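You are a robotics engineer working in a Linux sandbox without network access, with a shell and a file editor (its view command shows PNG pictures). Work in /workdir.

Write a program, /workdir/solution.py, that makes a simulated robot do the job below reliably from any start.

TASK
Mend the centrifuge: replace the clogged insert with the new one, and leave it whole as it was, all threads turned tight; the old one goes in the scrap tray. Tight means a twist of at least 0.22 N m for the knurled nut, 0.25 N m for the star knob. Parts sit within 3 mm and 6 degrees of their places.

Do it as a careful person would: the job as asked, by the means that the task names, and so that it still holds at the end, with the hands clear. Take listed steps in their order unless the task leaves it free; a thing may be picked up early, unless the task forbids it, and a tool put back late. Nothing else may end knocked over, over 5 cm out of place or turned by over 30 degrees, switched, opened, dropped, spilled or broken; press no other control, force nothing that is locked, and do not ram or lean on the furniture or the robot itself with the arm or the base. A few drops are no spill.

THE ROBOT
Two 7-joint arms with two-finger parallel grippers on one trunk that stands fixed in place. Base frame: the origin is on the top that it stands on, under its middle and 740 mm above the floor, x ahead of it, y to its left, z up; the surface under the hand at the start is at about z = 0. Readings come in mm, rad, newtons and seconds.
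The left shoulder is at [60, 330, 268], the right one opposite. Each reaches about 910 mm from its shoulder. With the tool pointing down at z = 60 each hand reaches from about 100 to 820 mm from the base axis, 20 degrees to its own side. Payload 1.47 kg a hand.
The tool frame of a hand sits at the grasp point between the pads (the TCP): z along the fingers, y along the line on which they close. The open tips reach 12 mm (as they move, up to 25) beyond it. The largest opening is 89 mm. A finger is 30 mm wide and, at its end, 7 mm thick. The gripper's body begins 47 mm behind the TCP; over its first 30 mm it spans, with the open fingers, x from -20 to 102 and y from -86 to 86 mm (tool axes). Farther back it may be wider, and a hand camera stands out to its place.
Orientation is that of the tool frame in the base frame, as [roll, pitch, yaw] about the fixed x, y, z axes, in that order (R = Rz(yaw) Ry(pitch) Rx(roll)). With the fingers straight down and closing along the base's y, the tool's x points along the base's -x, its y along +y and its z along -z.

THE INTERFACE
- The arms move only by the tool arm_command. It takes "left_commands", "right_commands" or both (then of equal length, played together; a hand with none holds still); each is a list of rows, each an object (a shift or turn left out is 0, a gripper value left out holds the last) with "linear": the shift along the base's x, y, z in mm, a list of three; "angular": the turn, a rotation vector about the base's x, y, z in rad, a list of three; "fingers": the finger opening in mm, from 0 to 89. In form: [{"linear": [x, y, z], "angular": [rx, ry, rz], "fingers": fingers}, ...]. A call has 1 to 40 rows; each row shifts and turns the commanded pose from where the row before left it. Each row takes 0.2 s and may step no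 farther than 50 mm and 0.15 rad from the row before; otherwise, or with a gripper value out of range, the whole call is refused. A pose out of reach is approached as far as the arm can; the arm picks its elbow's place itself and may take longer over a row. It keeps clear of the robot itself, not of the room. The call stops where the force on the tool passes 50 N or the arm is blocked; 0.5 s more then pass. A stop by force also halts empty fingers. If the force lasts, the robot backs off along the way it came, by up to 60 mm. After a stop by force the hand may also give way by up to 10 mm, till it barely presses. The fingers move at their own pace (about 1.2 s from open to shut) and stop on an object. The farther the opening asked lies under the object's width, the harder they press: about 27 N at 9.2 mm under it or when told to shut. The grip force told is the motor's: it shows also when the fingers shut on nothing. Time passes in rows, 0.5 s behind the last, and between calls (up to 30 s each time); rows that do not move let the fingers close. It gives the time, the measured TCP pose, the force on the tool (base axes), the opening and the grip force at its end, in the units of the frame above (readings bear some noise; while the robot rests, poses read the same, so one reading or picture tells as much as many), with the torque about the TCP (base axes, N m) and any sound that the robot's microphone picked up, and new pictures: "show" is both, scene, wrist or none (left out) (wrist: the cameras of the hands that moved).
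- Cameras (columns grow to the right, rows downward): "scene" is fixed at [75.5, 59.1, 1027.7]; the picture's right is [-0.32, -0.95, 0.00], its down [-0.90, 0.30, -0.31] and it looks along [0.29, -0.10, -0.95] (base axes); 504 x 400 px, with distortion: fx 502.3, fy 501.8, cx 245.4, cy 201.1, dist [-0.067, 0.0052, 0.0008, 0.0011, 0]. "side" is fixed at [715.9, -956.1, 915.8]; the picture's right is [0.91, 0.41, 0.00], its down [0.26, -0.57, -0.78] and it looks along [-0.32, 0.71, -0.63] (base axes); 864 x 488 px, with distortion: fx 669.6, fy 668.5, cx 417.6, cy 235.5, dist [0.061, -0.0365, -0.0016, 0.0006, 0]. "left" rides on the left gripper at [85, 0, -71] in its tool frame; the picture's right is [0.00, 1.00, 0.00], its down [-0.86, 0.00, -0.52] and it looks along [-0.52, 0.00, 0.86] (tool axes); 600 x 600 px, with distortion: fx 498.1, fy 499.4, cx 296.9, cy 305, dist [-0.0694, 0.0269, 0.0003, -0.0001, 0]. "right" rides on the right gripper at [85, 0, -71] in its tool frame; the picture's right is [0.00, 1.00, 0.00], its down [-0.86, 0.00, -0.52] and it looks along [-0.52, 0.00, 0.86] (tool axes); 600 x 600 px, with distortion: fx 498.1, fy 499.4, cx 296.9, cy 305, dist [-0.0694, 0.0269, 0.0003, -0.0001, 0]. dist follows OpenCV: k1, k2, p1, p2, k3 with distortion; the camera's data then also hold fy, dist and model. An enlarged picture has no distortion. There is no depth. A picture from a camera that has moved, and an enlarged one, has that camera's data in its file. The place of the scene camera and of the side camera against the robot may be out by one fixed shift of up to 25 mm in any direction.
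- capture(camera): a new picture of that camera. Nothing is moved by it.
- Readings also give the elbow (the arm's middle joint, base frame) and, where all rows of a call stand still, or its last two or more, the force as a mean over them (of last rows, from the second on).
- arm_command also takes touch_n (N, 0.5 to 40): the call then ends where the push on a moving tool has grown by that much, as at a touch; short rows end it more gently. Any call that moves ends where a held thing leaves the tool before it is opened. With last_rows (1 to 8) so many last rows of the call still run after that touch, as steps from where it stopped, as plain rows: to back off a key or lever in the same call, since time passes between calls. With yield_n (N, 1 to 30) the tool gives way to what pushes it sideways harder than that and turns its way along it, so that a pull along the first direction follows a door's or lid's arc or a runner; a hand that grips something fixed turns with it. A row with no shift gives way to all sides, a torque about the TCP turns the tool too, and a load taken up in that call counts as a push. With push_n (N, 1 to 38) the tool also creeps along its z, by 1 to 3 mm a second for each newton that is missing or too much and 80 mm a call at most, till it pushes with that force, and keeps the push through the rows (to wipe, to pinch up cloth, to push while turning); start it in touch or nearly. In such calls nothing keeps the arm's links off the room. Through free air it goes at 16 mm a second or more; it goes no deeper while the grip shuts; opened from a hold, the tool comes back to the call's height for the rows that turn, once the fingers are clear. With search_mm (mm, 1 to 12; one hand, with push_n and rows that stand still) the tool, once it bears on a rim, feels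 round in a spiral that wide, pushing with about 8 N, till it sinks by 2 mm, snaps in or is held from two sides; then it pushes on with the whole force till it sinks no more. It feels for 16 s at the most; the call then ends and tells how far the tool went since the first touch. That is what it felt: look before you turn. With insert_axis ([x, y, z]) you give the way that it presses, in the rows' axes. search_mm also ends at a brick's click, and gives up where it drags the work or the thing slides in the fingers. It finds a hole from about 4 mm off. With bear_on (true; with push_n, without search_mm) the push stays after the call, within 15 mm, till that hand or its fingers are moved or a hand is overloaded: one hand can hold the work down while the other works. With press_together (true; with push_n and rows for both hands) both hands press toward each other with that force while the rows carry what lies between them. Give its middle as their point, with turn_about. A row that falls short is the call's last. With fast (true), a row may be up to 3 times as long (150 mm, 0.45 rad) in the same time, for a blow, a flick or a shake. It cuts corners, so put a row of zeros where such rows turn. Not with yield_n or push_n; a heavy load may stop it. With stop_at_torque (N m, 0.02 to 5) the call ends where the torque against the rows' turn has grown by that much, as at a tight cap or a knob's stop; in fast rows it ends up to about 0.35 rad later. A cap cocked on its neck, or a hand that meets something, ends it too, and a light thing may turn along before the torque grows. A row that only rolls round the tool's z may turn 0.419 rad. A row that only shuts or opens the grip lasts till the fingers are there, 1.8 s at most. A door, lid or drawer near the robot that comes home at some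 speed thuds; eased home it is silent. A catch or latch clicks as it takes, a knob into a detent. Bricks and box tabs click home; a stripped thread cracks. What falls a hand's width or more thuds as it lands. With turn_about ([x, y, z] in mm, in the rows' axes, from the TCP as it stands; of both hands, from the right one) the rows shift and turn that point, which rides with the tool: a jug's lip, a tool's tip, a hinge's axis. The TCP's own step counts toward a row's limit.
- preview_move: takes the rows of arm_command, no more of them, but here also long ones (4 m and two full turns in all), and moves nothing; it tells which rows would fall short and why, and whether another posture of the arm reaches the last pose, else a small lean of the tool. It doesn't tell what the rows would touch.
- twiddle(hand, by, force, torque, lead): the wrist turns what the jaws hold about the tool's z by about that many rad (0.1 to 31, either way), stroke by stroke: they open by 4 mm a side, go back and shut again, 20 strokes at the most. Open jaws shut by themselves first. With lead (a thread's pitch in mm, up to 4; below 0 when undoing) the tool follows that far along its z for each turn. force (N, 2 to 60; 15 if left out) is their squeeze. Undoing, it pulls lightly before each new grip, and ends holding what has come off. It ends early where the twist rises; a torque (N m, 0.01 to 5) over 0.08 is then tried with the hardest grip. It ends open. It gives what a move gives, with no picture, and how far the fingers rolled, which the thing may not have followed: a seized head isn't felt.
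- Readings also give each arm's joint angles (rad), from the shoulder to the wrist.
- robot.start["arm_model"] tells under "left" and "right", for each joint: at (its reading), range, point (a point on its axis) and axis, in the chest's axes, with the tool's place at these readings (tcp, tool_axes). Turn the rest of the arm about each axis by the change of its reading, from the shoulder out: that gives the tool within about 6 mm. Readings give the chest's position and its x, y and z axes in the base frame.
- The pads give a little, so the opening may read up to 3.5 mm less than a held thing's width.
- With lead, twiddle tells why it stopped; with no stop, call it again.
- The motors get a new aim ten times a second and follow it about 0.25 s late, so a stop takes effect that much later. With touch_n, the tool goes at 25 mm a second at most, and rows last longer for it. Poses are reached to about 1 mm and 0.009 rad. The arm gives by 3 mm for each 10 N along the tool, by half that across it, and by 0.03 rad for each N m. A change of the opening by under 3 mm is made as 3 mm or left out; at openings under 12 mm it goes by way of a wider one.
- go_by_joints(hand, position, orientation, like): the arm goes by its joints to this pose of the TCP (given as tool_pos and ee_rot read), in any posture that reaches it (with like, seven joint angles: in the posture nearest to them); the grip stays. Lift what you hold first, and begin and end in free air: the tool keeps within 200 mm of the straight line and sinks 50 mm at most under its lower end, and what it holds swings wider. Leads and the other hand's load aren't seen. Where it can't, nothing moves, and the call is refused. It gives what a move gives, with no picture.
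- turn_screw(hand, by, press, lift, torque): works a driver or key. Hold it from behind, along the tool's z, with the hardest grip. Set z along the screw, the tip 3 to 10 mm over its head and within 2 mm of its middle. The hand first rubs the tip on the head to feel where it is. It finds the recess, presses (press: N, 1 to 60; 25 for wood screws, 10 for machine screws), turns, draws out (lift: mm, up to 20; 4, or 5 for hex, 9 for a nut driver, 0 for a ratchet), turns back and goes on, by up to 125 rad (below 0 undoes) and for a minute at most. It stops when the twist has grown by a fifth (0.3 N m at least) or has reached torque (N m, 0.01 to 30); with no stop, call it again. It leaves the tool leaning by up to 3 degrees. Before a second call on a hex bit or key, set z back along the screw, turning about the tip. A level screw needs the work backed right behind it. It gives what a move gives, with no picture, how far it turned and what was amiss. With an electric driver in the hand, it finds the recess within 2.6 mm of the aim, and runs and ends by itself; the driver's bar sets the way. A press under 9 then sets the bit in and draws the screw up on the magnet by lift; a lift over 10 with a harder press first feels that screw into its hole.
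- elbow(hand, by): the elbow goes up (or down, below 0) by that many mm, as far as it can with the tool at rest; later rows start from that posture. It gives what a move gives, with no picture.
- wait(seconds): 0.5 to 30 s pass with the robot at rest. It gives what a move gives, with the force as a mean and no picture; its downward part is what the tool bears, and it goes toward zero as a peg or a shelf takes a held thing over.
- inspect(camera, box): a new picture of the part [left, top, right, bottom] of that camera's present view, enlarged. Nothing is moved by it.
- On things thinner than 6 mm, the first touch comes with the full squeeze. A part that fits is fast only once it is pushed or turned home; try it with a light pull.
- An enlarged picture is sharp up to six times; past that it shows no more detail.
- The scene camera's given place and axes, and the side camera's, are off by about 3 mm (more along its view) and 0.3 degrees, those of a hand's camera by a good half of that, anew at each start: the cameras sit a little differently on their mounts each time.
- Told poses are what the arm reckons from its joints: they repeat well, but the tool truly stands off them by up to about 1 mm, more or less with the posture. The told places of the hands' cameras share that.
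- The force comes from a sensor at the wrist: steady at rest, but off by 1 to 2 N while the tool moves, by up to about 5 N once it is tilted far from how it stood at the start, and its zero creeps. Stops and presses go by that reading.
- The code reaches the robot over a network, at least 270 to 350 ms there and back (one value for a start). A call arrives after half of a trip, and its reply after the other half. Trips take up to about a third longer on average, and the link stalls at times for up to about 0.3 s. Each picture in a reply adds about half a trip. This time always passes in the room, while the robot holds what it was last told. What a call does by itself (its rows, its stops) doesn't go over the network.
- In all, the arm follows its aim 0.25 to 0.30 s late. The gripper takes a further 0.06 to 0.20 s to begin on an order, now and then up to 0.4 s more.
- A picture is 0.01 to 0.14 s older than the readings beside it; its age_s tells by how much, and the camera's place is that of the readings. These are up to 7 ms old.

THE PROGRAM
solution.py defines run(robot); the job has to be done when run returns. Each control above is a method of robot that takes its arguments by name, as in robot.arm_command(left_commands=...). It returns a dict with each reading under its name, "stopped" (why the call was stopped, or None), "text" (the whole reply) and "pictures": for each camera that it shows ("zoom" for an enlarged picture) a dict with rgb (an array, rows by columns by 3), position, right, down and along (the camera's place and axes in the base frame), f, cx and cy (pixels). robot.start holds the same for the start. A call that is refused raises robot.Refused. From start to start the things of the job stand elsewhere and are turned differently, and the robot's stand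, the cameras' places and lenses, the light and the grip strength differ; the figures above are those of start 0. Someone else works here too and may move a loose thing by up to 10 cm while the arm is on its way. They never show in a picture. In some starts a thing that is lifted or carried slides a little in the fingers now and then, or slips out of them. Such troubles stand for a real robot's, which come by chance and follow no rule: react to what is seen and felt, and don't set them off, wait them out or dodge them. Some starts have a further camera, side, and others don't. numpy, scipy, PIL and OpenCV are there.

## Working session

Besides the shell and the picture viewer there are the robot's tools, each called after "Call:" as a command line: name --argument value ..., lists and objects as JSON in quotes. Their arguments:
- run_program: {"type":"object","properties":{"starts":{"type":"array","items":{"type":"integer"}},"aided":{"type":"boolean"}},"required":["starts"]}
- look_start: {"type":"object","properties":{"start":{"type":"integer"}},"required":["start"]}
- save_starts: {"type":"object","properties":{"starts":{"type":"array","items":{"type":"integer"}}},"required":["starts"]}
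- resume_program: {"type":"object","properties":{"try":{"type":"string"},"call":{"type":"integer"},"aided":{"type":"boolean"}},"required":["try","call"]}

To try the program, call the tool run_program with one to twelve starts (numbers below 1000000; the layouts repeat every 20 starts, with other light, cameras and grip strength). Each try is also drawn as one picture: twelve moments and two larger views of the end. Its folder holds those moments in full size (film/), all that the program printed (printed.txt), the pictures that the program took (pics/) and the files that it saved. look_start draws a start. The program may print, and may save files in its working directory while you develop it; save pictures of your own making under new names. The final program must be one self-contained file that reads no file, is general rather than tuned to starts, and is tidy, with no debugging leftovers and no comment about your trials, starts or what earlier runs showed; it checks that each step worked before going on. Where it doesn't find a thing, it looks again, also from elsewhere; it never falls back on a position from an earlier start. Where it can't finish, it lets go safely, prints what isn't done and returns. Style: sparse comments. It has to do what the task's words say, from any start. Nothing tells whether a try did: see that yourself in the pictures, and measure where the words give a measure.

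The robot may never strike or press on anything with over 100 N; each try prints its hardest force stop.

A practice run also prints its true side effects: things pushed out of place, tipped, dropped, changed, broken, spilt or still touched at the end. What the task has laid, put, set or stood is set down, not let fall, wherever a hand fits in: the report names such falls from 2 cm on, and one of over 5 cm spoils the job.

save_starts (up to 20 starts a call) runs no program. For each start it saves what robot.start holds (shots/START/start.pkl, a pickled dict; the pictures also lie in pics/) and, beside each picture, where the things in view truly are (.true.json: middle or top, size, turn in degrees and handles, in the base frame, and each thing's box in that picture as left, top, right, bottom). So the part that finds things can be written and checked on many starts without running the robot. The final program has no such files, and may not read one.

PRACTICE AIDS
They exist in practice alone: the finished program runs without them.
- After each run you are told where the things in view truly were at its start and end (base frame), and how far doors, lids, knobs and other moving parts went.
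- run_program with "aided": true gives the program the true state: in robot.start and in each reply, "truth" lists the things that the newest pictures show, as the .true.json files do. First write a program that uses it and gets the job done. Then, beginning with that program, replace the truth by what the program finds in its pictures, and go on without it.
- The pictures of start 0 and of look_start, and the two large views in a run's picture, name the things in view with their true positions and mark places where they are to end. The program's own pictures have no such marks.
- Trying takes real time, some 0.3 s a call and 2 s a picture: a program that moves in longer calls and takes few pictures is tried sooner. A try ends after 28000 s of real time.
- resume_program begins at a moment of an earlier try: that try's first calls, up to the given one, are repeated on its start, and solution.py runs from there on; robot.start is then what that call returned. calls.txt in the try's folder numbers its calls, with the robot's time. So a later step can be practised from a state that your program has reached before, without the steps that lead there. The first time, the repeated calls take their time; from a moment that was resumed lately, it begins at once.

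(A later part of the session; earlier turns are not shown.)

Call:
run_program --starts '[80,81,82,83,84,85,86,87,88,89,90,91]'

```text
start 80: the program ran to its end; ended at 1253 s after 571 calls; force stops 0; side effects: none; picture: runs/026_start80/film.png
truly, at the start (base frame, mm): new insert middle [356.0, 94.0, 27.0], turned 122.0 degrees; outer cover middle [370.0, -50.0, 99.0], turned -90.0 degrees; star knob middle [370.0, -50.0, 180.0], turned -90.0 degrees; scrap tray top [283.0, -279.0, 4.0], turned -51.0 degrees; scrap tray middle [283.0, -279.0, 15.0], turned -51.0 degrees; leaflet middle [618.0, 104.0, 133.0], turned -73.0 degrees
truly, at the end (base frame, mm): new insert middle [370.0, -50.0, 67.0], turned 123.0 degrees; outer cover middle [370.0, -50.0, 99.0], turned -90.0 degrees; star knob middle [370.0, -50.0, 180.0], turned 124.0 degrees; clogged insert middle [284.0, -280.0, 31.0], turned 30.0 degrees; scrap tray top [283.0, -279.0, 4.0], turned -51.0 degrees; rotor liner box middle [660.0, -470.0, 35.0], turned -76.0 degrees
the separator cone slipped out of the fingers; looking again
the separator cone slipped out of the fingers; looking again
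the knurled nut slipped out of the fingers; looking again
The centrifuge is mended.
t 1252.8

start 81: the program ran to its end; ended at 1032 s after 459 calls; force stops 0; side effects: none; picture: runs/026_start81/film.png
truly, at the start (base frame, mm): new insert middle [206.0, 212.0, 27.0], turned -10.0 degrees; outer cover middle [370.0, 50.0, 99.0], turned -90.0 degrees; star knob middle [370.0, 50.0, 180.0], turned -90.0 degrees; scrap tray top [391.0, -257.0, 4.0], turned -90.0 degrees; leaflet middle [562.0, 333.0, 133.0], turned -81.0 degrees
truly, at the end (base frame, mm): new insert middle [370.0, 51.0, 67.0], turned -63.0 degrees; outer cover middle [370.0, 50.0, 99.0], turned -90.0 degrees; star knob middle [370.0, 50.0, 180.0], turned 71.0 degrees; clogged insert middle [392.0, -256.0, 31.0], turned -128.0 degrees; scrap tray top [391.0, -257.0, 4.0], turned -90.0 degrees
The centrifuge is mended.
t 1032.2

start 82: the program ran to its end; ended at 1121 s after 483 calls; force stops 0; side effects: none; picture: runs/026_start82/film.png
truly, at the start (base frame, mm): new insert middle [216.0, 128.0, 27.0], turned -12.0 degrees; outer cover middle [320.0, 100.0, 99.0], turned -90.0 degrees; star knob middle [320.0, 100.0, 180.0], turned -90.0 degrees; scrap tray top [166.0, -114.0, 4.0], turned -94.0 degrees; leaflet middle [529.0, 418.0, 133.0], turned -86.0 degrees
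truly, at the end (base frame, mm): new insert middle [320.0, 100.0, 67.0], turned -70.0 degrees; outer cover middle [320.0, 100.0, 99.0], turned -89.0 degrees; star knob middle [320.0, 100.0, 180.0], turned 77.0 degrees; clogged insert middle [169.0, -114.0, 31.0], turned -71.0 degrees; scrap tray top [166.0, -114.0, 4.0], turned -94.0 degrees
The centrifuge is mended.
t 1120.4

start 83: the program ran to its end; ended at 1167 s after 514 calls; force stops 0; side effects: none; picture: runs/026_start83/film.png
truly, at the start (base frame, mm): new insert middle [325.0, 173.0, 27.0], turned -113.0 degrees; outer cover middle [220.0, 100.0, 99.0], turned -90.0 degrees; star knob middle [220.0, 100.0, 180.0], turned -90.0 degrees; scrap tray top [170.0, -140.0, 4.0], turned -105.0 degrees; leaflet middle [504.0, 252.0, 133.0], turned -93.0 degrees
truly, at the end (base frame, mm): new insert middle [219.0, 100.0, 67.0], turned 31.0 degrees; outer cover middle [220.0, 100.0, 99.0], turned -90.0 degrees; star knob middle [220.0, 100.0, 180.0], turned 91.0 degrees; clogged insert middle [168.0, -141.0, 31.0], turned -84.0 degrees; scrap tray top [170.0, -140.0, 4.0], turned -105.0 degrees; rotor liner box middle [510.0, -320.0, 35.0], turned -76.0 degrees
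the star knob is not where it was; looking again
The centrifuge is mended.
t 1166.6

start 84: the program ran to its end; ended at 1146 s after 536 calls; force stops 0; side effects: none; picture: runs/026_start84/film.png
truly, at the start (base frame, mm): new insert middle [411.0, 277.0, 27.0], turned -63.0 degrees; outer cover middle [370.0, 150.0, 99.0], turned -90.0 degrees; star knob middle [370.0, 150.0, 180.0], turned -90.0 degrees; scrap tray top [193.0, -173.0, 4.0], turned -58.0 degrees; leaflet middle [611.0, 280.0, 133.0], turned -87.0 degrees
truly, at the end (base frame, mm): new insert middle [370.0, 150.0, 67.0], turned 53.0 degrees; outer cover middle [370.0, 150.0, 99.0], turned -89.0 degrees; star knob middle [370.0, 150.0, 180.0], turned -161.0 degrees; clogged insert middle [197.0, -172.0, 31.0], turned -53.0 degrees
the outer cover slipped out of the fingers; looking again
the separator cone is not where it was; looking again
The centrifuge is mended.
t 1146.0

start 85: the program ran to its end; ended at 1071 s after 478 calls; force stops 0; side effects: none; picture: runs/026_start85/film.png
truly, at the start (base frame, mm): new insert middle [344.0, 223.0, 27.0], turned -112.0 degrees; outer cover middle [370.0, 50.0, 99.0], turned -90.0 degrees; star knob middle [370.0, 50.0, 180.0], turned -90.0 degrees; scrap tray top [275.0, -177.0, 4.0], turned -63.0 degrees; scrap tray middle [275.0, -177.0, 15.0], turned -63.0 degrees
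truly, at the end (base frame, mm): new insert middle [371.0, 50.0, 67.0], turned -4.0 degrees; outer cover middle [370.0, 50.0, 99.0], turned -90.0 degrees; star knob middle [370.0, 50.0, 180.0], turned 71.0 degrees; clogged insert middle [274.0, -177.0, 31.0], turned -120.0 degrees; scrap tray top [275.0, -177.0, 4.0], turned -63.0 degrees
the separator cone is not where it was; looking again
The centrifuge is mended.
t 1070.3

start 86: the program ran to its end; ended at 1120 s after 492 calls; force stops 0; side effects: none; picture: runs/026_start86/film.png
truly, at the start (base frame, mm): new insert middle [207.0, 267.0, 27.0], turned -108.0 degrees; outer cover middle [320.0, 100.0, 99.0], turned -90.0 degrees; star knob middle [320.0, 100.0, 180.0], turned -90.0 degrees; scrap tray top [317.0, -233.0, 4.0], turned -109.0 degrees; leaflet middle [582.0, 223.0, 133.0], turned -89.0 degrees
truly, at the end (base frame, mm): new insert middle [321.0, 100.0, 67.0], turned -141.0 degrees; outer cover middle [320.0, 100.0, 99.0], turned -89.0 degrees; star knob middle [320.0, 100.0, 180.0], turned 79.0 degrees; clogged insert middle [317.0, -232.0, 31.0], turned -113.0 degrees; scrap tray top [317.0, -233.0, 4.0], turned -109.0 degrees
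the knurled nut is not where it was; looking again
The centrifuge is mended.
t 1119.4

start 87: the program ran to its end; ended at 1119 s after 492 calls; force stops 0; side effects: none; picture: runs/026_start87/film.png
truly, at the start (base frame, mm): new insert middle [182.0, 80.0, 27.0], turned -126.0 degrees; outer cover middle [320.0, -50.0, 99.0], turned -90.0 degrees; star knob middle [320.0, -50.0, 180.0], turned -90.0 degrees; scrap tray top [225.0, -388.0, 4.0], turned -114.0 degrees; leaflet middle [531.0, 244.0, 133.0], turned -85.0 degrees
truly, at the end (base frame, mm): new insert middle [320.0, -50.0, 67.0], turned 133.0 degrees; outer cover middle [320.0, -50.0, 99.0], turned -91.0 degrees; star knob middle [320.0, -50.0, 180.0], turned -56.0 degrees; clogged insert middle [223.0, -387.0, 31.0], turned 9.0 degrees; scrap tray top [225.0, -388.0, 4.0], turned -114.0 degrees; rotor liner box middle [610.0, -470.0, 35.0], turned -76.0 degrees
The centrifuge is mended.
t 1118.7

start 88: the program ran to its end; ended at 1255 s after 611 calls; force stops 1, the hardest at 53 N; side effects: none; picture: runs/026_start88/film.png
truly, at the start (base frame, mm): new insert middle [204.0, 110.0, 27.0], turned -2.0 degrees; outer cover middle [370.0, -100.0, 99.0], turned -90.0 degrees; star knob middle [370.0, -100.0, 180.0], turned -90.0 degrees; scrap tray top [218.0, -439.0, 4.0], turned -74.0 degrees; leaflet middle [568.0, 160.0, 133.0], turned -91.0 degrees; scrap tray middle [218.0, -439.0, 15.0], turned -74.0 degrees
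truly, at the end (base frame, mm): new insert middle [371.0, -100.0, 67.0], turned -31.0 degrees; outer cover middle [370.0, -100.0, 99.0], turned -20.0 degrees; star knob middle [370.0, -100.0, 180.0], turned 118.0 degrees; clogged insert middle [219.0, -440.0, 31.0], turned -161.0 degrees; rotor liner box middle [660.0, -520.0, 35.0], turned -76.0 degrees
the outer cover slipped out of the fingers; looking again
the outer cover has swung in the fingers; looking again
the knurled nut slipped out of the fingers; looking again
the rotor cover slipped out of the fingers; looking again
the new insert slipped out of the fingers; looking again
the outer cover slipped out of the fingers; looking again
The centrifuge is mended.
t 1255.1

start 89: the program ran to its end; ended at 1044 s after 462 calls; force stops 0; side effects: none; picture: runs/026_start89/film.png
truly, at the start (base frame, mm): new insert middle [273.0, 214.0, 27.0], turned 60.0 degrees; outer cover middle [370.0, 0.0, 99.0], turned -90.0 degrees; star knob middle [370.0, 0.0, 180.0], turned -90.0 degrees; scrap tray top [314.0, -299.0, 4.0], turned -114.0 degrees; scrap tray middle [314.0, -299.0, 15.0], turned -114.0 degrees
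truly, at the end (base frame, mm): new insert middle [370.0, 0.0, 67.0], turned 158.0 degrees; outer cover middle [370.0, 0.0, 99.0], turned -90.0 degrees; star knob middle [370.0, 0.0, 180.0], turned 127.0 degrees; clogged insert middle [316.0, -299.0, 31.0], turned -130.0 degrees; scrap tray top [314.0, -299.0, 4.0], turned -114.0 degrees; rotor liner box middle [660.0, -420.0, 35.0], turned -76.0 degrees
The centrifuge is mended.
t 1043.8

start 90: the program ran to its end; ended at 1110 s after 496 calls; force stops 0; side effects: none; picture: runs/026_start90/film.png
truly, at the start (base frame, mm): new insert middle [240.0, 353.0, 27.0], turned 111.0 degrees; outer cover middle [370.0, 150.0, 99.0], turned -90.0 degrees; star knob middle [370.0, 150.0, 180.0], turned -90.0 degrees; scrap tray top [206.0, -173.0, 4.0], turned -112.0 degrees
truly, at the end (base frame, mm): new insert middle [370.0, 151.0, 67.0], turned 123.0 degrees; outer cover middle [370.0, 150.0, 99.0], turned -90.0 degrees; star knob middle [370.0, 150.0, 180.0], turned -102.0 degrees; clogged insert middle [208.0, -173.0, 31.0], turned -86.0 degrees; scrap tray top [206.0, -173.0, 4.0], turned -112.0 degrees
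the separator cone is not where it was; looking again
The centrifuge is mended.
t 1110.1

start 91: the program ran to its end; ended at 1179 s after 539 calls; force stops 0; side effects: none; picture: runs/026_start91/film.png
truly, at the start (base frame, mm): new insert middle [305.0, 106.0, 27.0], turned 64.0 degrees; outer cover middle [370.0, -100.0, 99.0], turned -90.0 degrees; star knob middle [370.0, -100.0, 180.0], turned -90.0 degrees; scrap tray top [337.0, -378.0, 4.0], turned -67.0 degrees
truly, at the end (base frame, mm): new insert middle [370.0, -100.0, 67.0], turned 151.0 degrees; outer cover middle [370.0, -100.0, 99.0], turned -89.0 degrees; star knob middle [370.0, -100.0, 180.0], turned 120.0 degrees; clogged insert middle [338.0, -376.0, 31.0], turned -136.0 degrees; scrap tray top [337.0, -378.0, 4.0], turned -67.0 degrees; rotor liner box middle [660.0, -520.0, 35.0], turned -76.0 degrees; scrap tray middle [337.0, -378.0, 15.0], turned -67.0 degrees
the new insert slipped out of the fingers; looking again
the new insert is not where it was; looking again
The centrifuge is mended.
t 1179.1
```

View /workdir/runs/026_start88/film.png

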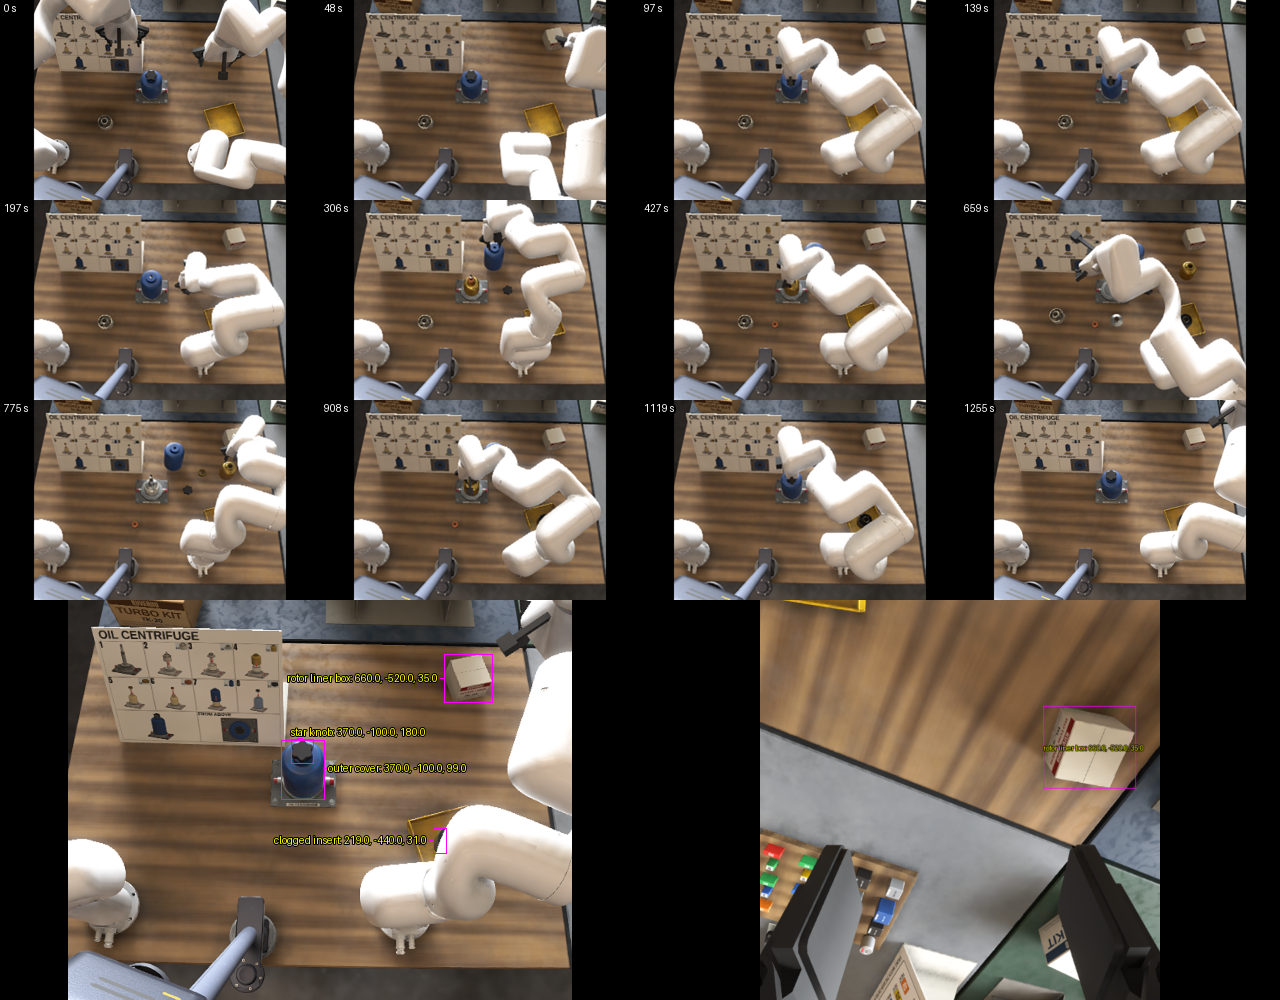

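```bash
cd /workdir; cat src/d_job.py
```

```text
# ---------------------------------------------------------------- the job

class Job:
    SURE, FOUND, PLAIN = 0.4, 0.52, 0.57  # edge support: where a part is expected, anywhere, and beyond doubt
    SURVEY = ((330, 230), (380, 0), (430, -250), (400, -480))
    ELSEWHERE = ((230, 80), (520, 120), (260, -180), (580, -380), (250, 330), (280, -620))

    def __init__(self, robot):
        self.hand, self.helper = Hand(robot, "right"), Hand(robot, "left")
        self.parts = make_parts()
        *self.stack, self.old, self.new = self.parts
        self.cone = self.stack[-1]
        self.table = Table(self.parts)
        self.rooms, self.seats, self.azimuths, self.earlier = {}, {}, {}, {}
        self.stance, self.failed = (np.zeros(3), 0.0), []
        self.steps = ([("take off", self.park, part) for part in self.stack] + [("scrap", self.scrap, self.old)]
                      + [("fit", self.install, part) for part in [self.new] + self.stack[::-1]])

    def run(self):
        self.stow(self.helper)
        self.persist(self.survey)
        self.plan()
        while self.steps:
            self.persist(*self.steps[0][1:])
            self.steps.pop(0)
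        self.stow(self.hand)

    def persist(self, step, *part):
        self.failed, trouble = [], None
        for _ in range(14):
            try:
                if trouble and part:
                    self.recover(*part, trouble)
                return step(*part)
            except Mishap as mishap:
                trouble = mishap
                self.failed.append(self.stance)
                print(f"{trouble}; looking again")
        raise Failure(trouble)

    def give_up(self):
        """Puts down whatever is held and takes the hands away."""
        for hand in (self.hand, self.helper):
            with suppress(Mishap, Failure):
                self.back_off(hand)
                if hand.load:
                    self.stand(hand, hand.load.grasp)
            with suppress(Mishap, Failure):
                if hand.load:
                    hand.feel(0, 5)
                    hand.release(hand.grasp.opening)
                self.stow(hand)

    # ---- getting about

    def travel(self, hand, stances, tilt, hover=0.0, opening=None):
        """Goes to above the first (tcp, azimuth) that the arm can get to; tells whether there was one."""
        def failures(stance):
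            return sum(gap(tcp, stance[0]) < 40 and abs(azimuth - stance[1]) < 40 for tcp, azimuth in self.failed) // 2

        def attempt(way_out):
            for tcp, azimuth in sorted(stances, key=failures)[:12]:
                for poses in self.table.routes(hand, tcp + hover * UP, azimuth, tilt, opening):
                    if hand.can_follow(poses, (tcp, azimuth, tilt), (at(tcp, max(tcp[2], way_out)), azimuth, tilt)):
                        self.stance = tcp, azimuth
                        hand.follow(poses, opening)
                        if not slanted(tilt):
                            hand.raise_elbow()
                        return True
            return False

        hand.unwind(1.8)
        return attempt(260) or attempt(0) or bool(stances) and hand.unwind(1.0) and attempt(0)

    def stow(self, hand):
        bearing = 70.0 if hand is self.helper else -25.0
        goal = at(hand.shoulder + 430 * heading(bearing), 420)
        roll = np.clip(hand.azimuth - hand.neutral(hand.position), -140, 140)
        stances = [(goal, hand.neutral(goal) + r) for r in (roll, roll / 2, 0)]
        if gap(hand.position, goal) > 20 and not self.travel(hand, stances, 0.0):
            raise Failure(f"the {hand.side} arm cannot be put aside")

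    def overlook(self, xy, height=420):
        """A picture straight down on a place."""
        hand, point = self.hand, at(xy, 0)
        far = np.clip(gap(point, hand.shoulder) - 36, 250, 590)
        goals = [at(hand.shoulder + r * heading(hand.bearing(point) - aside), height)
                 for aside in (0, 12, 24) for r in (far, (far + 420) / 2, 420)]
        opening = None if hand.load else 89
        if not self.travel(hand, [(goal, hand.neutral(goal)) for goal in goals], -31.0, opening=opening):
            raise Mishap("no view of the table can be reached")
        hand.rest()
        view = hand.look()
        return view.without(hand.load.shape, hand.carried) if hand.load else view

    def over_spindle(self, part, foot, hover):
        hand, grasp = self.hand, part.grasp
        relief = self.table.relief([part], spindle=False)
        azimuths = self.table.azimuths(hand, at(foot, part.seat), grasp, relief) if grasp.tilt else [hand.neutral(foot)]
        azimuths.sort(key=lambda azimuth: abs(azimuth - self.azimuths.get(grasp.tilt, azimuth)))
        stances = [(grasp.tcp(at(foot, part.seat), a), a) for a in azimuths]
        if not self.travel(hand, stances, grasp.tilt, hover, None if hand.load else grasp.opening):
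            raise Mishap(f"there is no way to the spindle for the {part.name}")
        self.azimuths.setdefault(grasp.tilt, hand.azimuth)

    def back_off(self, hand):
        """Lifts the hand out of whatever it was at; lets go of a part that is stuck."""
        if hand.grasp and not hand.load:
            hand.fingers(hand.grasp.opening)
        z = hand.position[2]
        if z < 380 and not hand.feel(z + 25, 15) and hand.load:
            hand.load.pose = hand.carried
            hand.release(hand.grasp.opening)
        elif z < 380 and hand.position[2] < z + 15:
            hand.settle(hand.position + [20, 30 * hand.sign, 0])  # out from under the other arm

    # ---- finding things

    def survey(self):
        hand, table = self.hand, self.table
        views, knobs = [], []
        for spots in (self.SURVEY, self.ELSEWHERE):
            for spot in spots:
                views.append(self.overlook(spot))
                knobs.append(self.find_knob(views[-1]))
            knob = max(knobs, key=lambda pose: pose.support)
            self.set_axis(knob)
            table.tray, self.new.pose = self.find_tray(views), self.find_upright(views, self.new, 0.72)
            if knob.support > 0.5 and table.tray and self.new.pose:
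                break
        else:
            raise Mishap("the centrifuge, the new insert and the scrap tray were not all found")
        self.earlier = {spot: table.blanked(view, []) for spot, view in zip(self.SURVEY + self.ELSEWHERE, views)}
        above = min(views, key=lambda view: gap(view.eye, table.axis))
        table.chart(views, match([table.blanked(above, [])], PLATE, upright(table.axis), 5))
        self.over_spindle(self.stack[0], table.axis, 55)
        middle, round_about = hand.azimuth - hand.wrist, []
        hand.go(at(table.axis, 250))
        for turn in (-120, 0, 120):
            hand.roll(middle + turn - hand.azimuth)
            hand.rest()
            round_about.append(hand.look())
        knob = calibrate(round_about, knob)
        if knob.support < self.SURE:
            hand.mount[:] = 0
            raise Mishap("the star knob does not show on the centrifuge")
        self.set_axis(knob)

    def set_axis(self, knob):
        self.table.axis = at(knob.foot, 0)
        for part in self.stack + [self.old]:
            part.pose = upright(at(knob.foot, part.seat), knob.yaw)

    @staticmethod
    def find_knob(view):
        """The knob, where it sits on the outer cover."""
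        fits = []
        for cover in sweep(view, COVER, upright(at(view.eye, COVER_SEAT)), 300, 3):
            knob = match([view], KNOB, upright(at(cover.foot, KNOB_SEAT)), 8, count=1)
            cover = refine([view.without(KNOB, knob)], COVER, cover)
            fits.append(replace(knob, support=min(knob.support, cover.support) * (gap(knob.foot, cover.foot) < 5)))
        return max(fits, key=lambda pose: pose.support)

    def find_tray(self, views):
        fits = []
        for view in views:
            yellow = (view.green - np.median(view.green) > 0.22) & (view.warmth > np.median(view.warmth)) & ~view.covered
            count, _, stats, middles = cv2.connectedComponentsWithStats(np.uint8(yellow))
            if count > 1 and stats[1:, 4].max() > 4000:
                middle = view.on_level(middles[1 + stats[1:, 4].argmax()], 15)[0]
                fit = match([view], TRAY, upright(at(middle, 0)), 45)
                fits.append(replace(fit, support=fit.support * min(1, 0.3 + support(view, TRAY, fit)[1])))
        return max([fit for fit in fits if fit.support > self.PLAIN], key=lambda pose: pose.support, default=None)

    def find_upright(self, views, part, least):
        fits = [match([self.table.blanked(view, [part, self.hand.load])], part.shape, upright(at(view.eye, 0)), 320, count=4)
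                for view in views]
        return max([fit for fit in fits if fit.support > least], key=lambda pose: pose.support, default=None)

    def find_on_spindle(self, part):
        """The best fit of a part that slid down the spindle, or caught on its tip or its shoulder."""
        hand, axis, views = self.hand, self.table.axis, []
        for roll in (-45, 45):
            if not self.travel(hand, [(at(axis, SPINDLE_TIP + 60), hand.neutral(axis) + roll)], 0.0, opening=89):
                raise Mishap("no view of the spindle can be reached")
            hand.rest()
            views.append(hand.look())
        half = (SPINDLE_TIP - part.seat) / 2
        fits = [match(views, part.shape, upright(at(axis, part.seat + half)), half + 2, "xyz",
                      np.array([UP, 0.03 * hand.axes[:, 1]]))]
        if part.seat + part.shape.mouth < NUT_SEAT:
            fits += match_hanging(views, part.shape, at(axis, NUT_SEAT + 10), [8])
        fits += match_hanging(views, part.shape, at(axis, SPINDLE_TIP), [8, 22, 38])
        fits = [fit for fit in fits if self.table.on_spindle(fit) and fit.foot[2] > part.seat - 3]
        return max(fits, key=lambda fit: fit.support, default=upright(axis))

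    def leads(self, part, spot):
        """Where a lost part may be, by a look from above: standing somewhere, or where the table has changed."""
        view, shape = self.table.blanked(self.overlook(spot), [part, self.hand.load]), part.shape
        fits = [match([view], shape, upright(at(view.eye, 0)), 320, count=4)]
        fits[0].support -= 0.1
        if spot in self.earlier:
            places = view.blobs(view.change_since(self.earlier[spot]), shape)
            fits += [match_fallen([view], shape, at(place, 0), 10 + 0.6 * shape.radius) for place in places[:4]]
        fits = sorted([fit for fit in fits if fit.support > self.SURE], key=lambda fit: -fit.support)
        return [fit.place(shape.height / 2 * UP) for fit in fits]

    def examine(self, part, place):
        """The best fit of a part at a place, by two close looks."""
        hand, table = self.hand, self.table
        aside = (45 + part.shape.radius / 2) * heading(hand.bearing(place) + 90)
        views = [table.blanked(self.overlook(place + side, 220 + part.shape.height), [part, hand.load])
                 for side in (aside, -aside)]
        floor = TRAY_FLOOR * table.in_tray(upright(at(place, 0)))
        pose = match_fallen(views, part.shape, at(place, floor), 10 + 0.6 * part.shape.radius)
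        if pose.lean < 6 and pose.foot[2] < floor + 4:
            return Pose(at(pose.foot, floor), spin(pose.yaw), pose.support)
        return pose

    def sightings(self, part):
        """Yields fits of a lost part, from the likeliest place to the last."""
        last, axis, examined = part.pose, self.table.axis, []
        spots = [tuple(last.foot[:2]), *self.SURVEY, *self.ELSEWHERE]
        if not self.hand.load:
            spots.insert(0 if gap(last.foot, axis) < 90 and last.foot[2] > 20 else 1 if last.foot[2] > 100 else 5, None)
        part.pose = upright(at(axis, SPINDLE_TIP - part.shape.mouth))  # the hand keeps clear of it, should it hang there
        for spot in spots:
            if spot is None:
                yield self.find_on_spindle(part)
                continue
            for place in self.leads(part, spot):
                if all(gap(place, other) > 10 for other in examined):
                    examined.append(place)
                    yield self.examine(part, place)

    def search(self, part):
        least = self.FOUND if part.shape.radius < 25 else self.SURE - 0.04  # little else passes for a large part
        best = replace(part.pose, support=least)
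        try:
            for pose in self.sightings(part):
                best = max(best, pose, key=lambda fit: fit.support)
                if best.support > self.PLAIN:
                    break
        finally:
            part.pose = best
        if best.support == least:
            raise Failure(f"the {part.name} is lost")

    def sight(self, hand, part, reach, free="xy"):
        """Looks for a part close to where it should be."""
        pose = match([hand.look()], part.shape, part.pose, reach, "xyz" if free == "xy" and hand.tilt > 10 else free)
        if pose.support < self.SURE or np.linalg.norm(pose.foot - part.pose.foot) > reach + 4:
            raise Mishap(f"the {part.name} is not where it was")
        if free == "xy":
            pose.foot[2] = part.pose.foot[2]
        part.pose = pose
        return pose

    def sight_load(self, hand):
        """Measures how the part sits in the fingers."""
        part, expected = hand.load, hand.carried
        pads = expected.own(hand.position + (finger_reach(hand.opening) - 6) * hand.axes[:, 2])[2]
        pose = match_held(hand.look(), part.shape, expected, np.clip(pads, 2, part.shape.height - 5))
        if pose.support > self.SURE:
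            hand.carry(part, pose)
            if pose.axes[:, 2] @ expected.axes[:, 2] < np.cos(np.radians(8)):
                hand.level_load()
                raise Swing(f"the {part.name} has swung in the fingers")

    def recover(self, part, trouble):
        """Gets the hands clear and brings the places of the things round about up to date."""
        hand = self.hand
        for arm in (hand, self.helper):
            self.back_off(arm)
        if self.helper.load:
            self.stand(self.helper, part.grasp)
        self.stow(self.helper)
        if not hand.load:
            self.search(part)
        if not isinstance(trouble, Swing):
            with suppress(Mishap):
                self.check_round(part, self.overlook(hand.position if hand.load else part.pose.foot))

    def check_round(self, part, view):
        hand, table = self.hand, self.table
        table.tray = self.find_tray([view]) or table.tray
        for other in self.parts:
            if other is not part and not table.on_spindle(other.pose) and gap(other.pose.foot, view.eye) < 170:
                shown = table.blanked(view, [other, hand.load])
                if (support(shown, other.shape, other.pose)[1] > 0.7
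                        and match([shown], other.shape, other.pose, 5).support < self.SURE):
                    self.search(other)

    # ---- planning
< truncated lines 298-306 >
...or a in table.azimuths(hand, foot, slant, relief)[:2]]
        for part in [self.new] * (len(self.rooms[self.new]) < 2) + [self.cone]:
            for spot in self.spots(part, [(hand, part.grasp)], stripped)[:1]:
                room = part.grasp.room(spot, table.azimuths(hand, spot, part.grasp, stripped)[0])
                self.rooms[part] = [np.vstack([room, spot + part.shape.radius * heading(np.arange(0, 360, 30))])]

    def spots(self, part, uses, relief):
        """Free places for a part that spare as much of the planned room as can be."""
        for count, space in ((2, 35), (1, 35), (1, 15), (0, 35), (0, 15)):
            needed = [room for key, rooms in self.rooms.items() if key is not part for room in rooms[:count]]
            spots = self.table.free_spots(part, uses, needed, relief, space)
            if spots:
                return spots
        return []

    # ---- taking and putting

    def pick_up(self, hand, part, grasp, margin=8):
        """Takes a loose part; tells whether there was a way to it."""
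        free = "xy" if self.table.stands_free(part) else "xyzabc"
        level = part.shape.extent(part.pose)[1] + (45 if grasp.tilt else 55)
        hover = level - part.foot(grasp)[2] - grasp.height
        if not self.travel(hand, self.table.approaches(hand, part, grasp, margin), grasp.tilt, hover, grasp.opening):
            self.table.shunned.append(part.pose.foot)
            return False
        hand.grasp = grasp
        if not hand.feel(level, 6):
            raise Mishap(f"something stands in the way to the {part.name}")
        self.sight(hand, part, 15, free)
        if part.shape is KNOB and not part.tumbled:
            hand.roll(nearest(part.pose.yaw, hand.azimuth, 60) - hand.azimuth)
        tcp = grasp.tcp(part.foot(grasp), hand.azimuth)
        hand.settle(at(tcp, hand.position[2]))
        if not hand.feel(tcp[2], 5):
            if not part.tumbled or hand.position[2] > tcp[2] + 15:
                raise Mishap(f"the fingers met something at the {part.name}")
            hand.go(hand.position + 3 * UP)
        if not part.tumbled:
            self.sight(hand, part, 5, free)
            hand.settle(grasp.tcp(part.foot(grasp), hand.azimuth))
        hand.close_on(part, part.pose)
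        if self.table.on_spindle(part.pose):
            self.lift_off(part)
        else:
            hand.go(hand.position + (20 + part.shape.height * part.tumbled) * UP, 10)
        if part.pose.lean > 8:
            hand.level_load()
            self.sight_load(hand)
        return True

    def set_down(self, hand, spots, relief):
        """Puts the held part down on the first spot that can be reached."""
        part, grasp, floor = hand.load, hand.grasp, spots[0][2]
        stances = [stance for spot in spots for stance in self.table.landings(hand, spot, relief)[:12 // len(spots)]]
        if not self.travel(hand, stances, grasp.tilt, 30):
            raise Mishap(f"there is no way to put the {part.name} down")

        def height():
            return min(part.shape.extent(hand.carried)[0], hand.position[2] - grasp.height + grasp.low) - floor

        self.sight_load(hand)
        touch = hand.position[2] - height()
        hand.feel(touch - 6, 4, [(touch - 7, touch + 8)])
        if height() > 4:
            self.sight_load(hand)
            if height() > (4 if hand.carried.lean < 20 else 12):
                raise Mishap(f"something is under the {part.name}")
        pose = hand.carried
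        part.pose, part.trim = upright(at(pose.foot, floor), pose.yaw) if pose.lean < 60 else pose, 0
        hand.release(grasp.opening)
        self.sight(hand, part, 6 + pose.lean / 5, "xyzabc" if part.tumbled else "xy")
        hand.go(at(hand.position, max(part.shape.extent(part.pose)[1] + 40, hand.position[2] + 20)), 20)

    def stand(self, hand, wanted):
        """Stands the held part where the working hand can take it again with the wanted grasp."""
        relief = self.table.relief([hand.load])
        spots = self.spots(hand.load, {(hand, hand.grasp), (self.hand, wanted)}, relief)
        if not spots:
            raise Failure(f"there is no room for the {hand.load.name}")
        self.set_down(hand, spots[:4], relief)

    def take_off(self, part):
        """Lifts the topmost part off the spindle."""
        hand, grasp, foot = self.hand, part.grasp, part.pose.foot
        self.over_spindle(part, foot, SPINDLE_TIP + 35 - part.seat - grasp.height + 25 * bool(grasp.tilt))
        hand.grasp = grasp
        tcp = grasp.tcp(foot, hand.azimuth)
        hand.settle(at(tcp, hand.position[2]))
        if not hand.feel(tcp[2], 6):
            raise Mishap(f"the fingers met something at the {part.name}")
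        seen = self.sight(hand, part, 4, "xyz")
        self.seats.setdefault(part.shape, seen.foot)
        part.pose = replace(seen, foot=at(seen.foot if grasp.tilt else self.table.axis, foot[2]))
        hand.settle(grasp.tcp(part.pose.foot, hand.azimuth))
        if part.torque:
            self.unscrew(part)
        else:
            hand.close_on(part, part.pose)
        self.lift_off(part)

    def lift_off(self, part):
        hand = self.hand
        clear = hand.position[2] + max(SPINDLE_TIP + 20 - part.shape.extent(hand.carried)[0], 12)
        if not hand.feel(clear if part.pose.lean > 6 else hand.position[2] + 10, 14):
            raise Mishap(f"the {part.name} does not come off")
        hand.go(at(hand.position, clear), 20)

    def put_on(self, part):
        """Lowers the held part over the spindle, feeling round where it catches; tells whether it came to rest."""
        hand, seat = self.hand, self.seats[part.shape]
        self.over_spindle(part, seat, SPINDLE_TIP + 20 - part.seat)
        self.sight_load(hand)
        hand.settle(hand.position + at(seat, SPINDLE_TIP + 15) - hand.carried.foot)
        rest, mouth = part.seat + 10 * bool(part.torque), part.shape.mouth
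        deepest, offsets = hand.position + 10 * UP, []
        while True:
            above = hand.position[2] - hand.carried.foot[2]
            hand.feel(rest + above - 5, 5, [(above + NUT_SEAT - mouth - 5, above + SPINDLE_TIP - mouth + 6),
                                            (above + rest - 5, above + rest + 6)])
            deeper = hand.position[2] < deepest[2] - 1
            if deeper and rest + 2.2 < hand.carried.foot[2] < rest + 12:
                self.sight_load(hand)
            if hand.carried.foot[2] < rest + (2.2 if deeper or offsets else 5):
                part.pose = replace(hand.carried, foot=at(self.table.axis, hand.carried.foot[2]))
                return True
            if deeper:
                deepest = hand.position
                offsets = [r * heading(720 * k / n) for r, n in ((1.3, 5), (2.8, 9)) for k in range(n)]
            elif offsets:
                hand.go(hand.position + 3 * UP)
                hand.settle(at(deepest + offsets.pop(0), hand.position[2]))
            else:
                return False

    # ---- threads

    def stroke_ends(self, part):
        """The lowest and highest azimuth for a grip that the wrist allows."""
        middle = self.hand.azimuth - self.hand.wrist
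        if part.shape is not KNOB:
            return middle - 150, middle + 150
        return nearest(part.pose.yaw, middle - 128, 60), nearest(part.pose.yaw, middle + 128, 60)

    def is_threaded(self):
        """Tries the held part with a light pull."""
        hand, z = self.hand, self.hand.position[2]
        hand.send([{"linear": [0, 0, 3.5]}, {}])
        caught = hand.position[2] < z + 1.4
        if caught:
            hand.send([{"linear": [0, 0, -3.5]}])
        return caught

    def unscrew(self, part):
        hand = self.hand
        for _ in range(16):
            low, high = self.stroke_ends(part)
            hand.roll(low - hand.azimuth)
            hand.close_on(part, part.pose)
            if not hand.roll(high - low, PITCH * (high - low) / 360):
                raise Mishap(f"the {part.name} does not turn")
            part.pose = hand.carried
            if part.pose.foot[2] > part.seat + 6.5 and not self.is_threaded():
                return
            hand.release(part.grasp.opening)
        raise Mishap(f"the {part.name} does not come off its thread")

    def turn_over(self, part):
        """The nut looks the same from both sides, but has only one that takes the thread."""
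        self.lift_off(part)
        self.stand(self.hand, part.grasp)
        part.pose = Pose(part.pose.place(part.shape.height * UP), part.pose.axes * [1, -1, -1])
        self.set_free(part, part.grasp)

    def start_thread(self, part):
        """Turns the held part onto its thread; tells whether it took."""
        hand = self.hand
        for attempt in range(4):
            hand.go(hand.position + 2 * UP)
            low, high = self.stroke_ends(part)
            hand.roll(high - hand.azimuth)
            hand.feel(hand.position[2] - 12, 3, [(0, 400)])
            if not attempt and hand.carried.foot[2] < part.seat + 4:
                self.turn_over(part)
                raise Mishap(f"the {part.name} slid over its thread")
            hand.roll(low - high, pace=12, push_n=4, stop_at_torque=0.15)
            hand.send([{"linear": [0, 0, 1.2]}])
            part.pose = hand.carried
            if self.is_threaded():
                return True
        return False

    def screw_down(self, part):
        """Tight is where a fresh grip meets the full twist at once again. The last nip makes up for the spring-back."""
        hand, stops = self.hand, 0
        for _ in range(20):
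            hand.release(part.grasp.opening)
            low, high = self.stroke_ends(part)
            hand.roll(high - hand.azimuth)
            hand.settle(part.grasp.tcp(at(self.table.axis, part.pose.foot[2]), 0))
            hand.close_on(part, part.pose)
            if stops == 2:
                hand.roll(-part.nip, pace=part.nip / 3.5)
                part.pose = hand.carried
                return
            pace = 4 if stops else 8 if part.pose.foot[2] < part.seat + 3.5 else 23
            if hand.roll(low - high, PITCH * (low - high) / 360, pace, stop_at_torque=part.torque):
                stops = 0
            else:
                stops = stops + 1 if high - hand.azimuth < 30 else 1
            part.pose = hand.carried
        raise Mishap(f"the {part.name} does not get tight")

    # ---- the steps

    def park(self, part):
        hand = self.hand
        if not hand.load and self.table.stacked(part.pose):
            self.take_off(part)
        if hand.load:
            self.stand(hand, part.grasp)
        self.set_free(part, part.grasp)

    def scrap(self, part):
        hand, table = self.hand, self.table
        if not hand.load and table.in_tray(part.pose):
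            return
        spot, relief = at(table.tray.foot, TRAY_FLOOR), table.relief([part])
        if not hand.load and table.stacked(part.pose):
            self.take_off(part)
        if not hand.load or not table.azimuths(hand, spot, hand.grasp, relief):
            self.fetch(part, replace(part.grasp, opening=82, tilt=0))
        self.set_down(hand, [spot], relief)
        table.tray = self.find_tray([self.overlook(spot)]) or table.tray
        if not table.in_tray(part.pose):
            raise Mishap(f"the {part.name} is not in the tray")

    def shift(self, part, wanted):
        """Puts a part somewhere that leaves room for the wanted grasp; tells whether there was a way to it."""
        relief = self.table.relief([part])
        for margin, hand, grasp in product((8, 4), (self.hand, self.helper), part.grasps()):
            uses = [(hand, grasp), (self.hand, wanted)]
            if self.table.approaches(hand, part, grasp, margin) and self.spots(part, uses, relief):
                self.stow(self.hand if hand is self.helper else self.helper)
                if self.pick_up(hand, part, grasp, margin):
                    self.stand(hand, wanted)
                    self.stow(self.helper)
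                    return True
        return False

    def make_room(self, part):
        """Moves the nearest loose part away from one that cannot be got at, or else lets the hand feel its way closer."""
        table = self.table
        self.rooms[part.name] = [at(part.middle, 0) + 70 * heading(np.arange(0, 360, 30))]
        loose = [other for other in self.parts if other is not part and not table.on_spindle(other.pose)
                 and not table.in_tray(other.pose) and gap(other.middle, part.middle) < other.shape.radius + 110]
        if not any(self.shift(other, other.grasp) for other in sorted(loose, key=lambda o: gap(o.middle, part.middle))):
            part.trim = min(part.trim + 4, 8)
            raise Mishap(f"there is no way to the {part.name}")

    def set_free(self, part, wanted):
        """Gets a loose part onto its foot, a quarter turn at a time, and onto the open table."""
        for _ in range(4):
            if self.table.stands_free(part):
                return
            if not self.shift(part, wanted):
                self.make_room(part)
        raise Mishap(f"the {part.name} does not stand")

    def fetch(self, part, grasp):
        """Gets a part into the hand, square and with the given grasp."""
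        hand = self.hand
        if hand.load and hand.grasp != grasp:
            self.stand(hand, grasp)
        if hand.load:
            return
        if self.table.stacked(part.pose):
            self.take_off(part)
            return
        for _ in range(3):
            self.set_free(part, grasp)
            if self.pick_up(hand, part, grasp):
                return
            if not self.shift(part, grasp):
                self.make_room(part)
        raise Mishap(f"there is no way to the {part.name}")

    def install(self, part):
        hand, axis = self.hand, self.table.axis
        if not hand.load and not part.torque and self.table.stacked(part.pose) and part.pose.foot[2] < part.seat + 2:
            return
        self.fetch(part, part.grasp)
        if not self.put_on(part) or part.torque and not self.start_thread(part):
            self.lift_off(part)
            self.stand(hand, part.grasp)
            raise Mishap(f"the {part.name} does not go on")
        if part.torque:
            self.screw_down(part)
        hand.release(part.grasp.opening)
        part.pose = seated = upright(at(axis, part.seat), part.pose.yaw)
        if abs(self.sight(hand, part, 4, "xyz").foot[2] - self.seats[part.shape][2]) > 2.5:
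            raise Mishap(f"the {part.name} is not home")
        part.pose = seated
        hand.go(at(hand.position, max(SPINDLE_TIP + 45, hand.position[2] + 25)), 30)


def run(robot):
    job = Job(robot)
    try:
        job.run()
        print("The centrifuge is mended.")
    except (Failure, Mishap, robot.Refused) as trouble:
        print(f"Stopped: {trouble}. Not done:", ", ".join(f"{verb} the {part.name}" for verb, _, part in job.steps))
        job.give_up()
```

```bash
cd /workdir; ls pics | head -50; ls runs | head -30; ls runs/026_start88; ls runs/026_start88/pics | wc -l; ls runs/001*/pics | head -30
```

```text
a.png
all_left.png
all_right.png
all_scene.png
b.png
002_start0
003_start0
004_start0
005_start0
006_start0
007_start0
008_start0
009_start0
010_start0
011_start1
011_start12
011_start13
011_start15
011_start17
011_start2
011_start3
011_start7
011_start8
011_start9
012_start0
012_start12
012_start3
012_start4
013_start0
013_start1
013_start10
013_start2
013_start3
013_start4
013_start5
calls.txt
dump.pkl
film
film.png
log.txt
pics
printed.txt
solution.py
180ls: cannot access 'runs/001*/pics': No such file or directory
```

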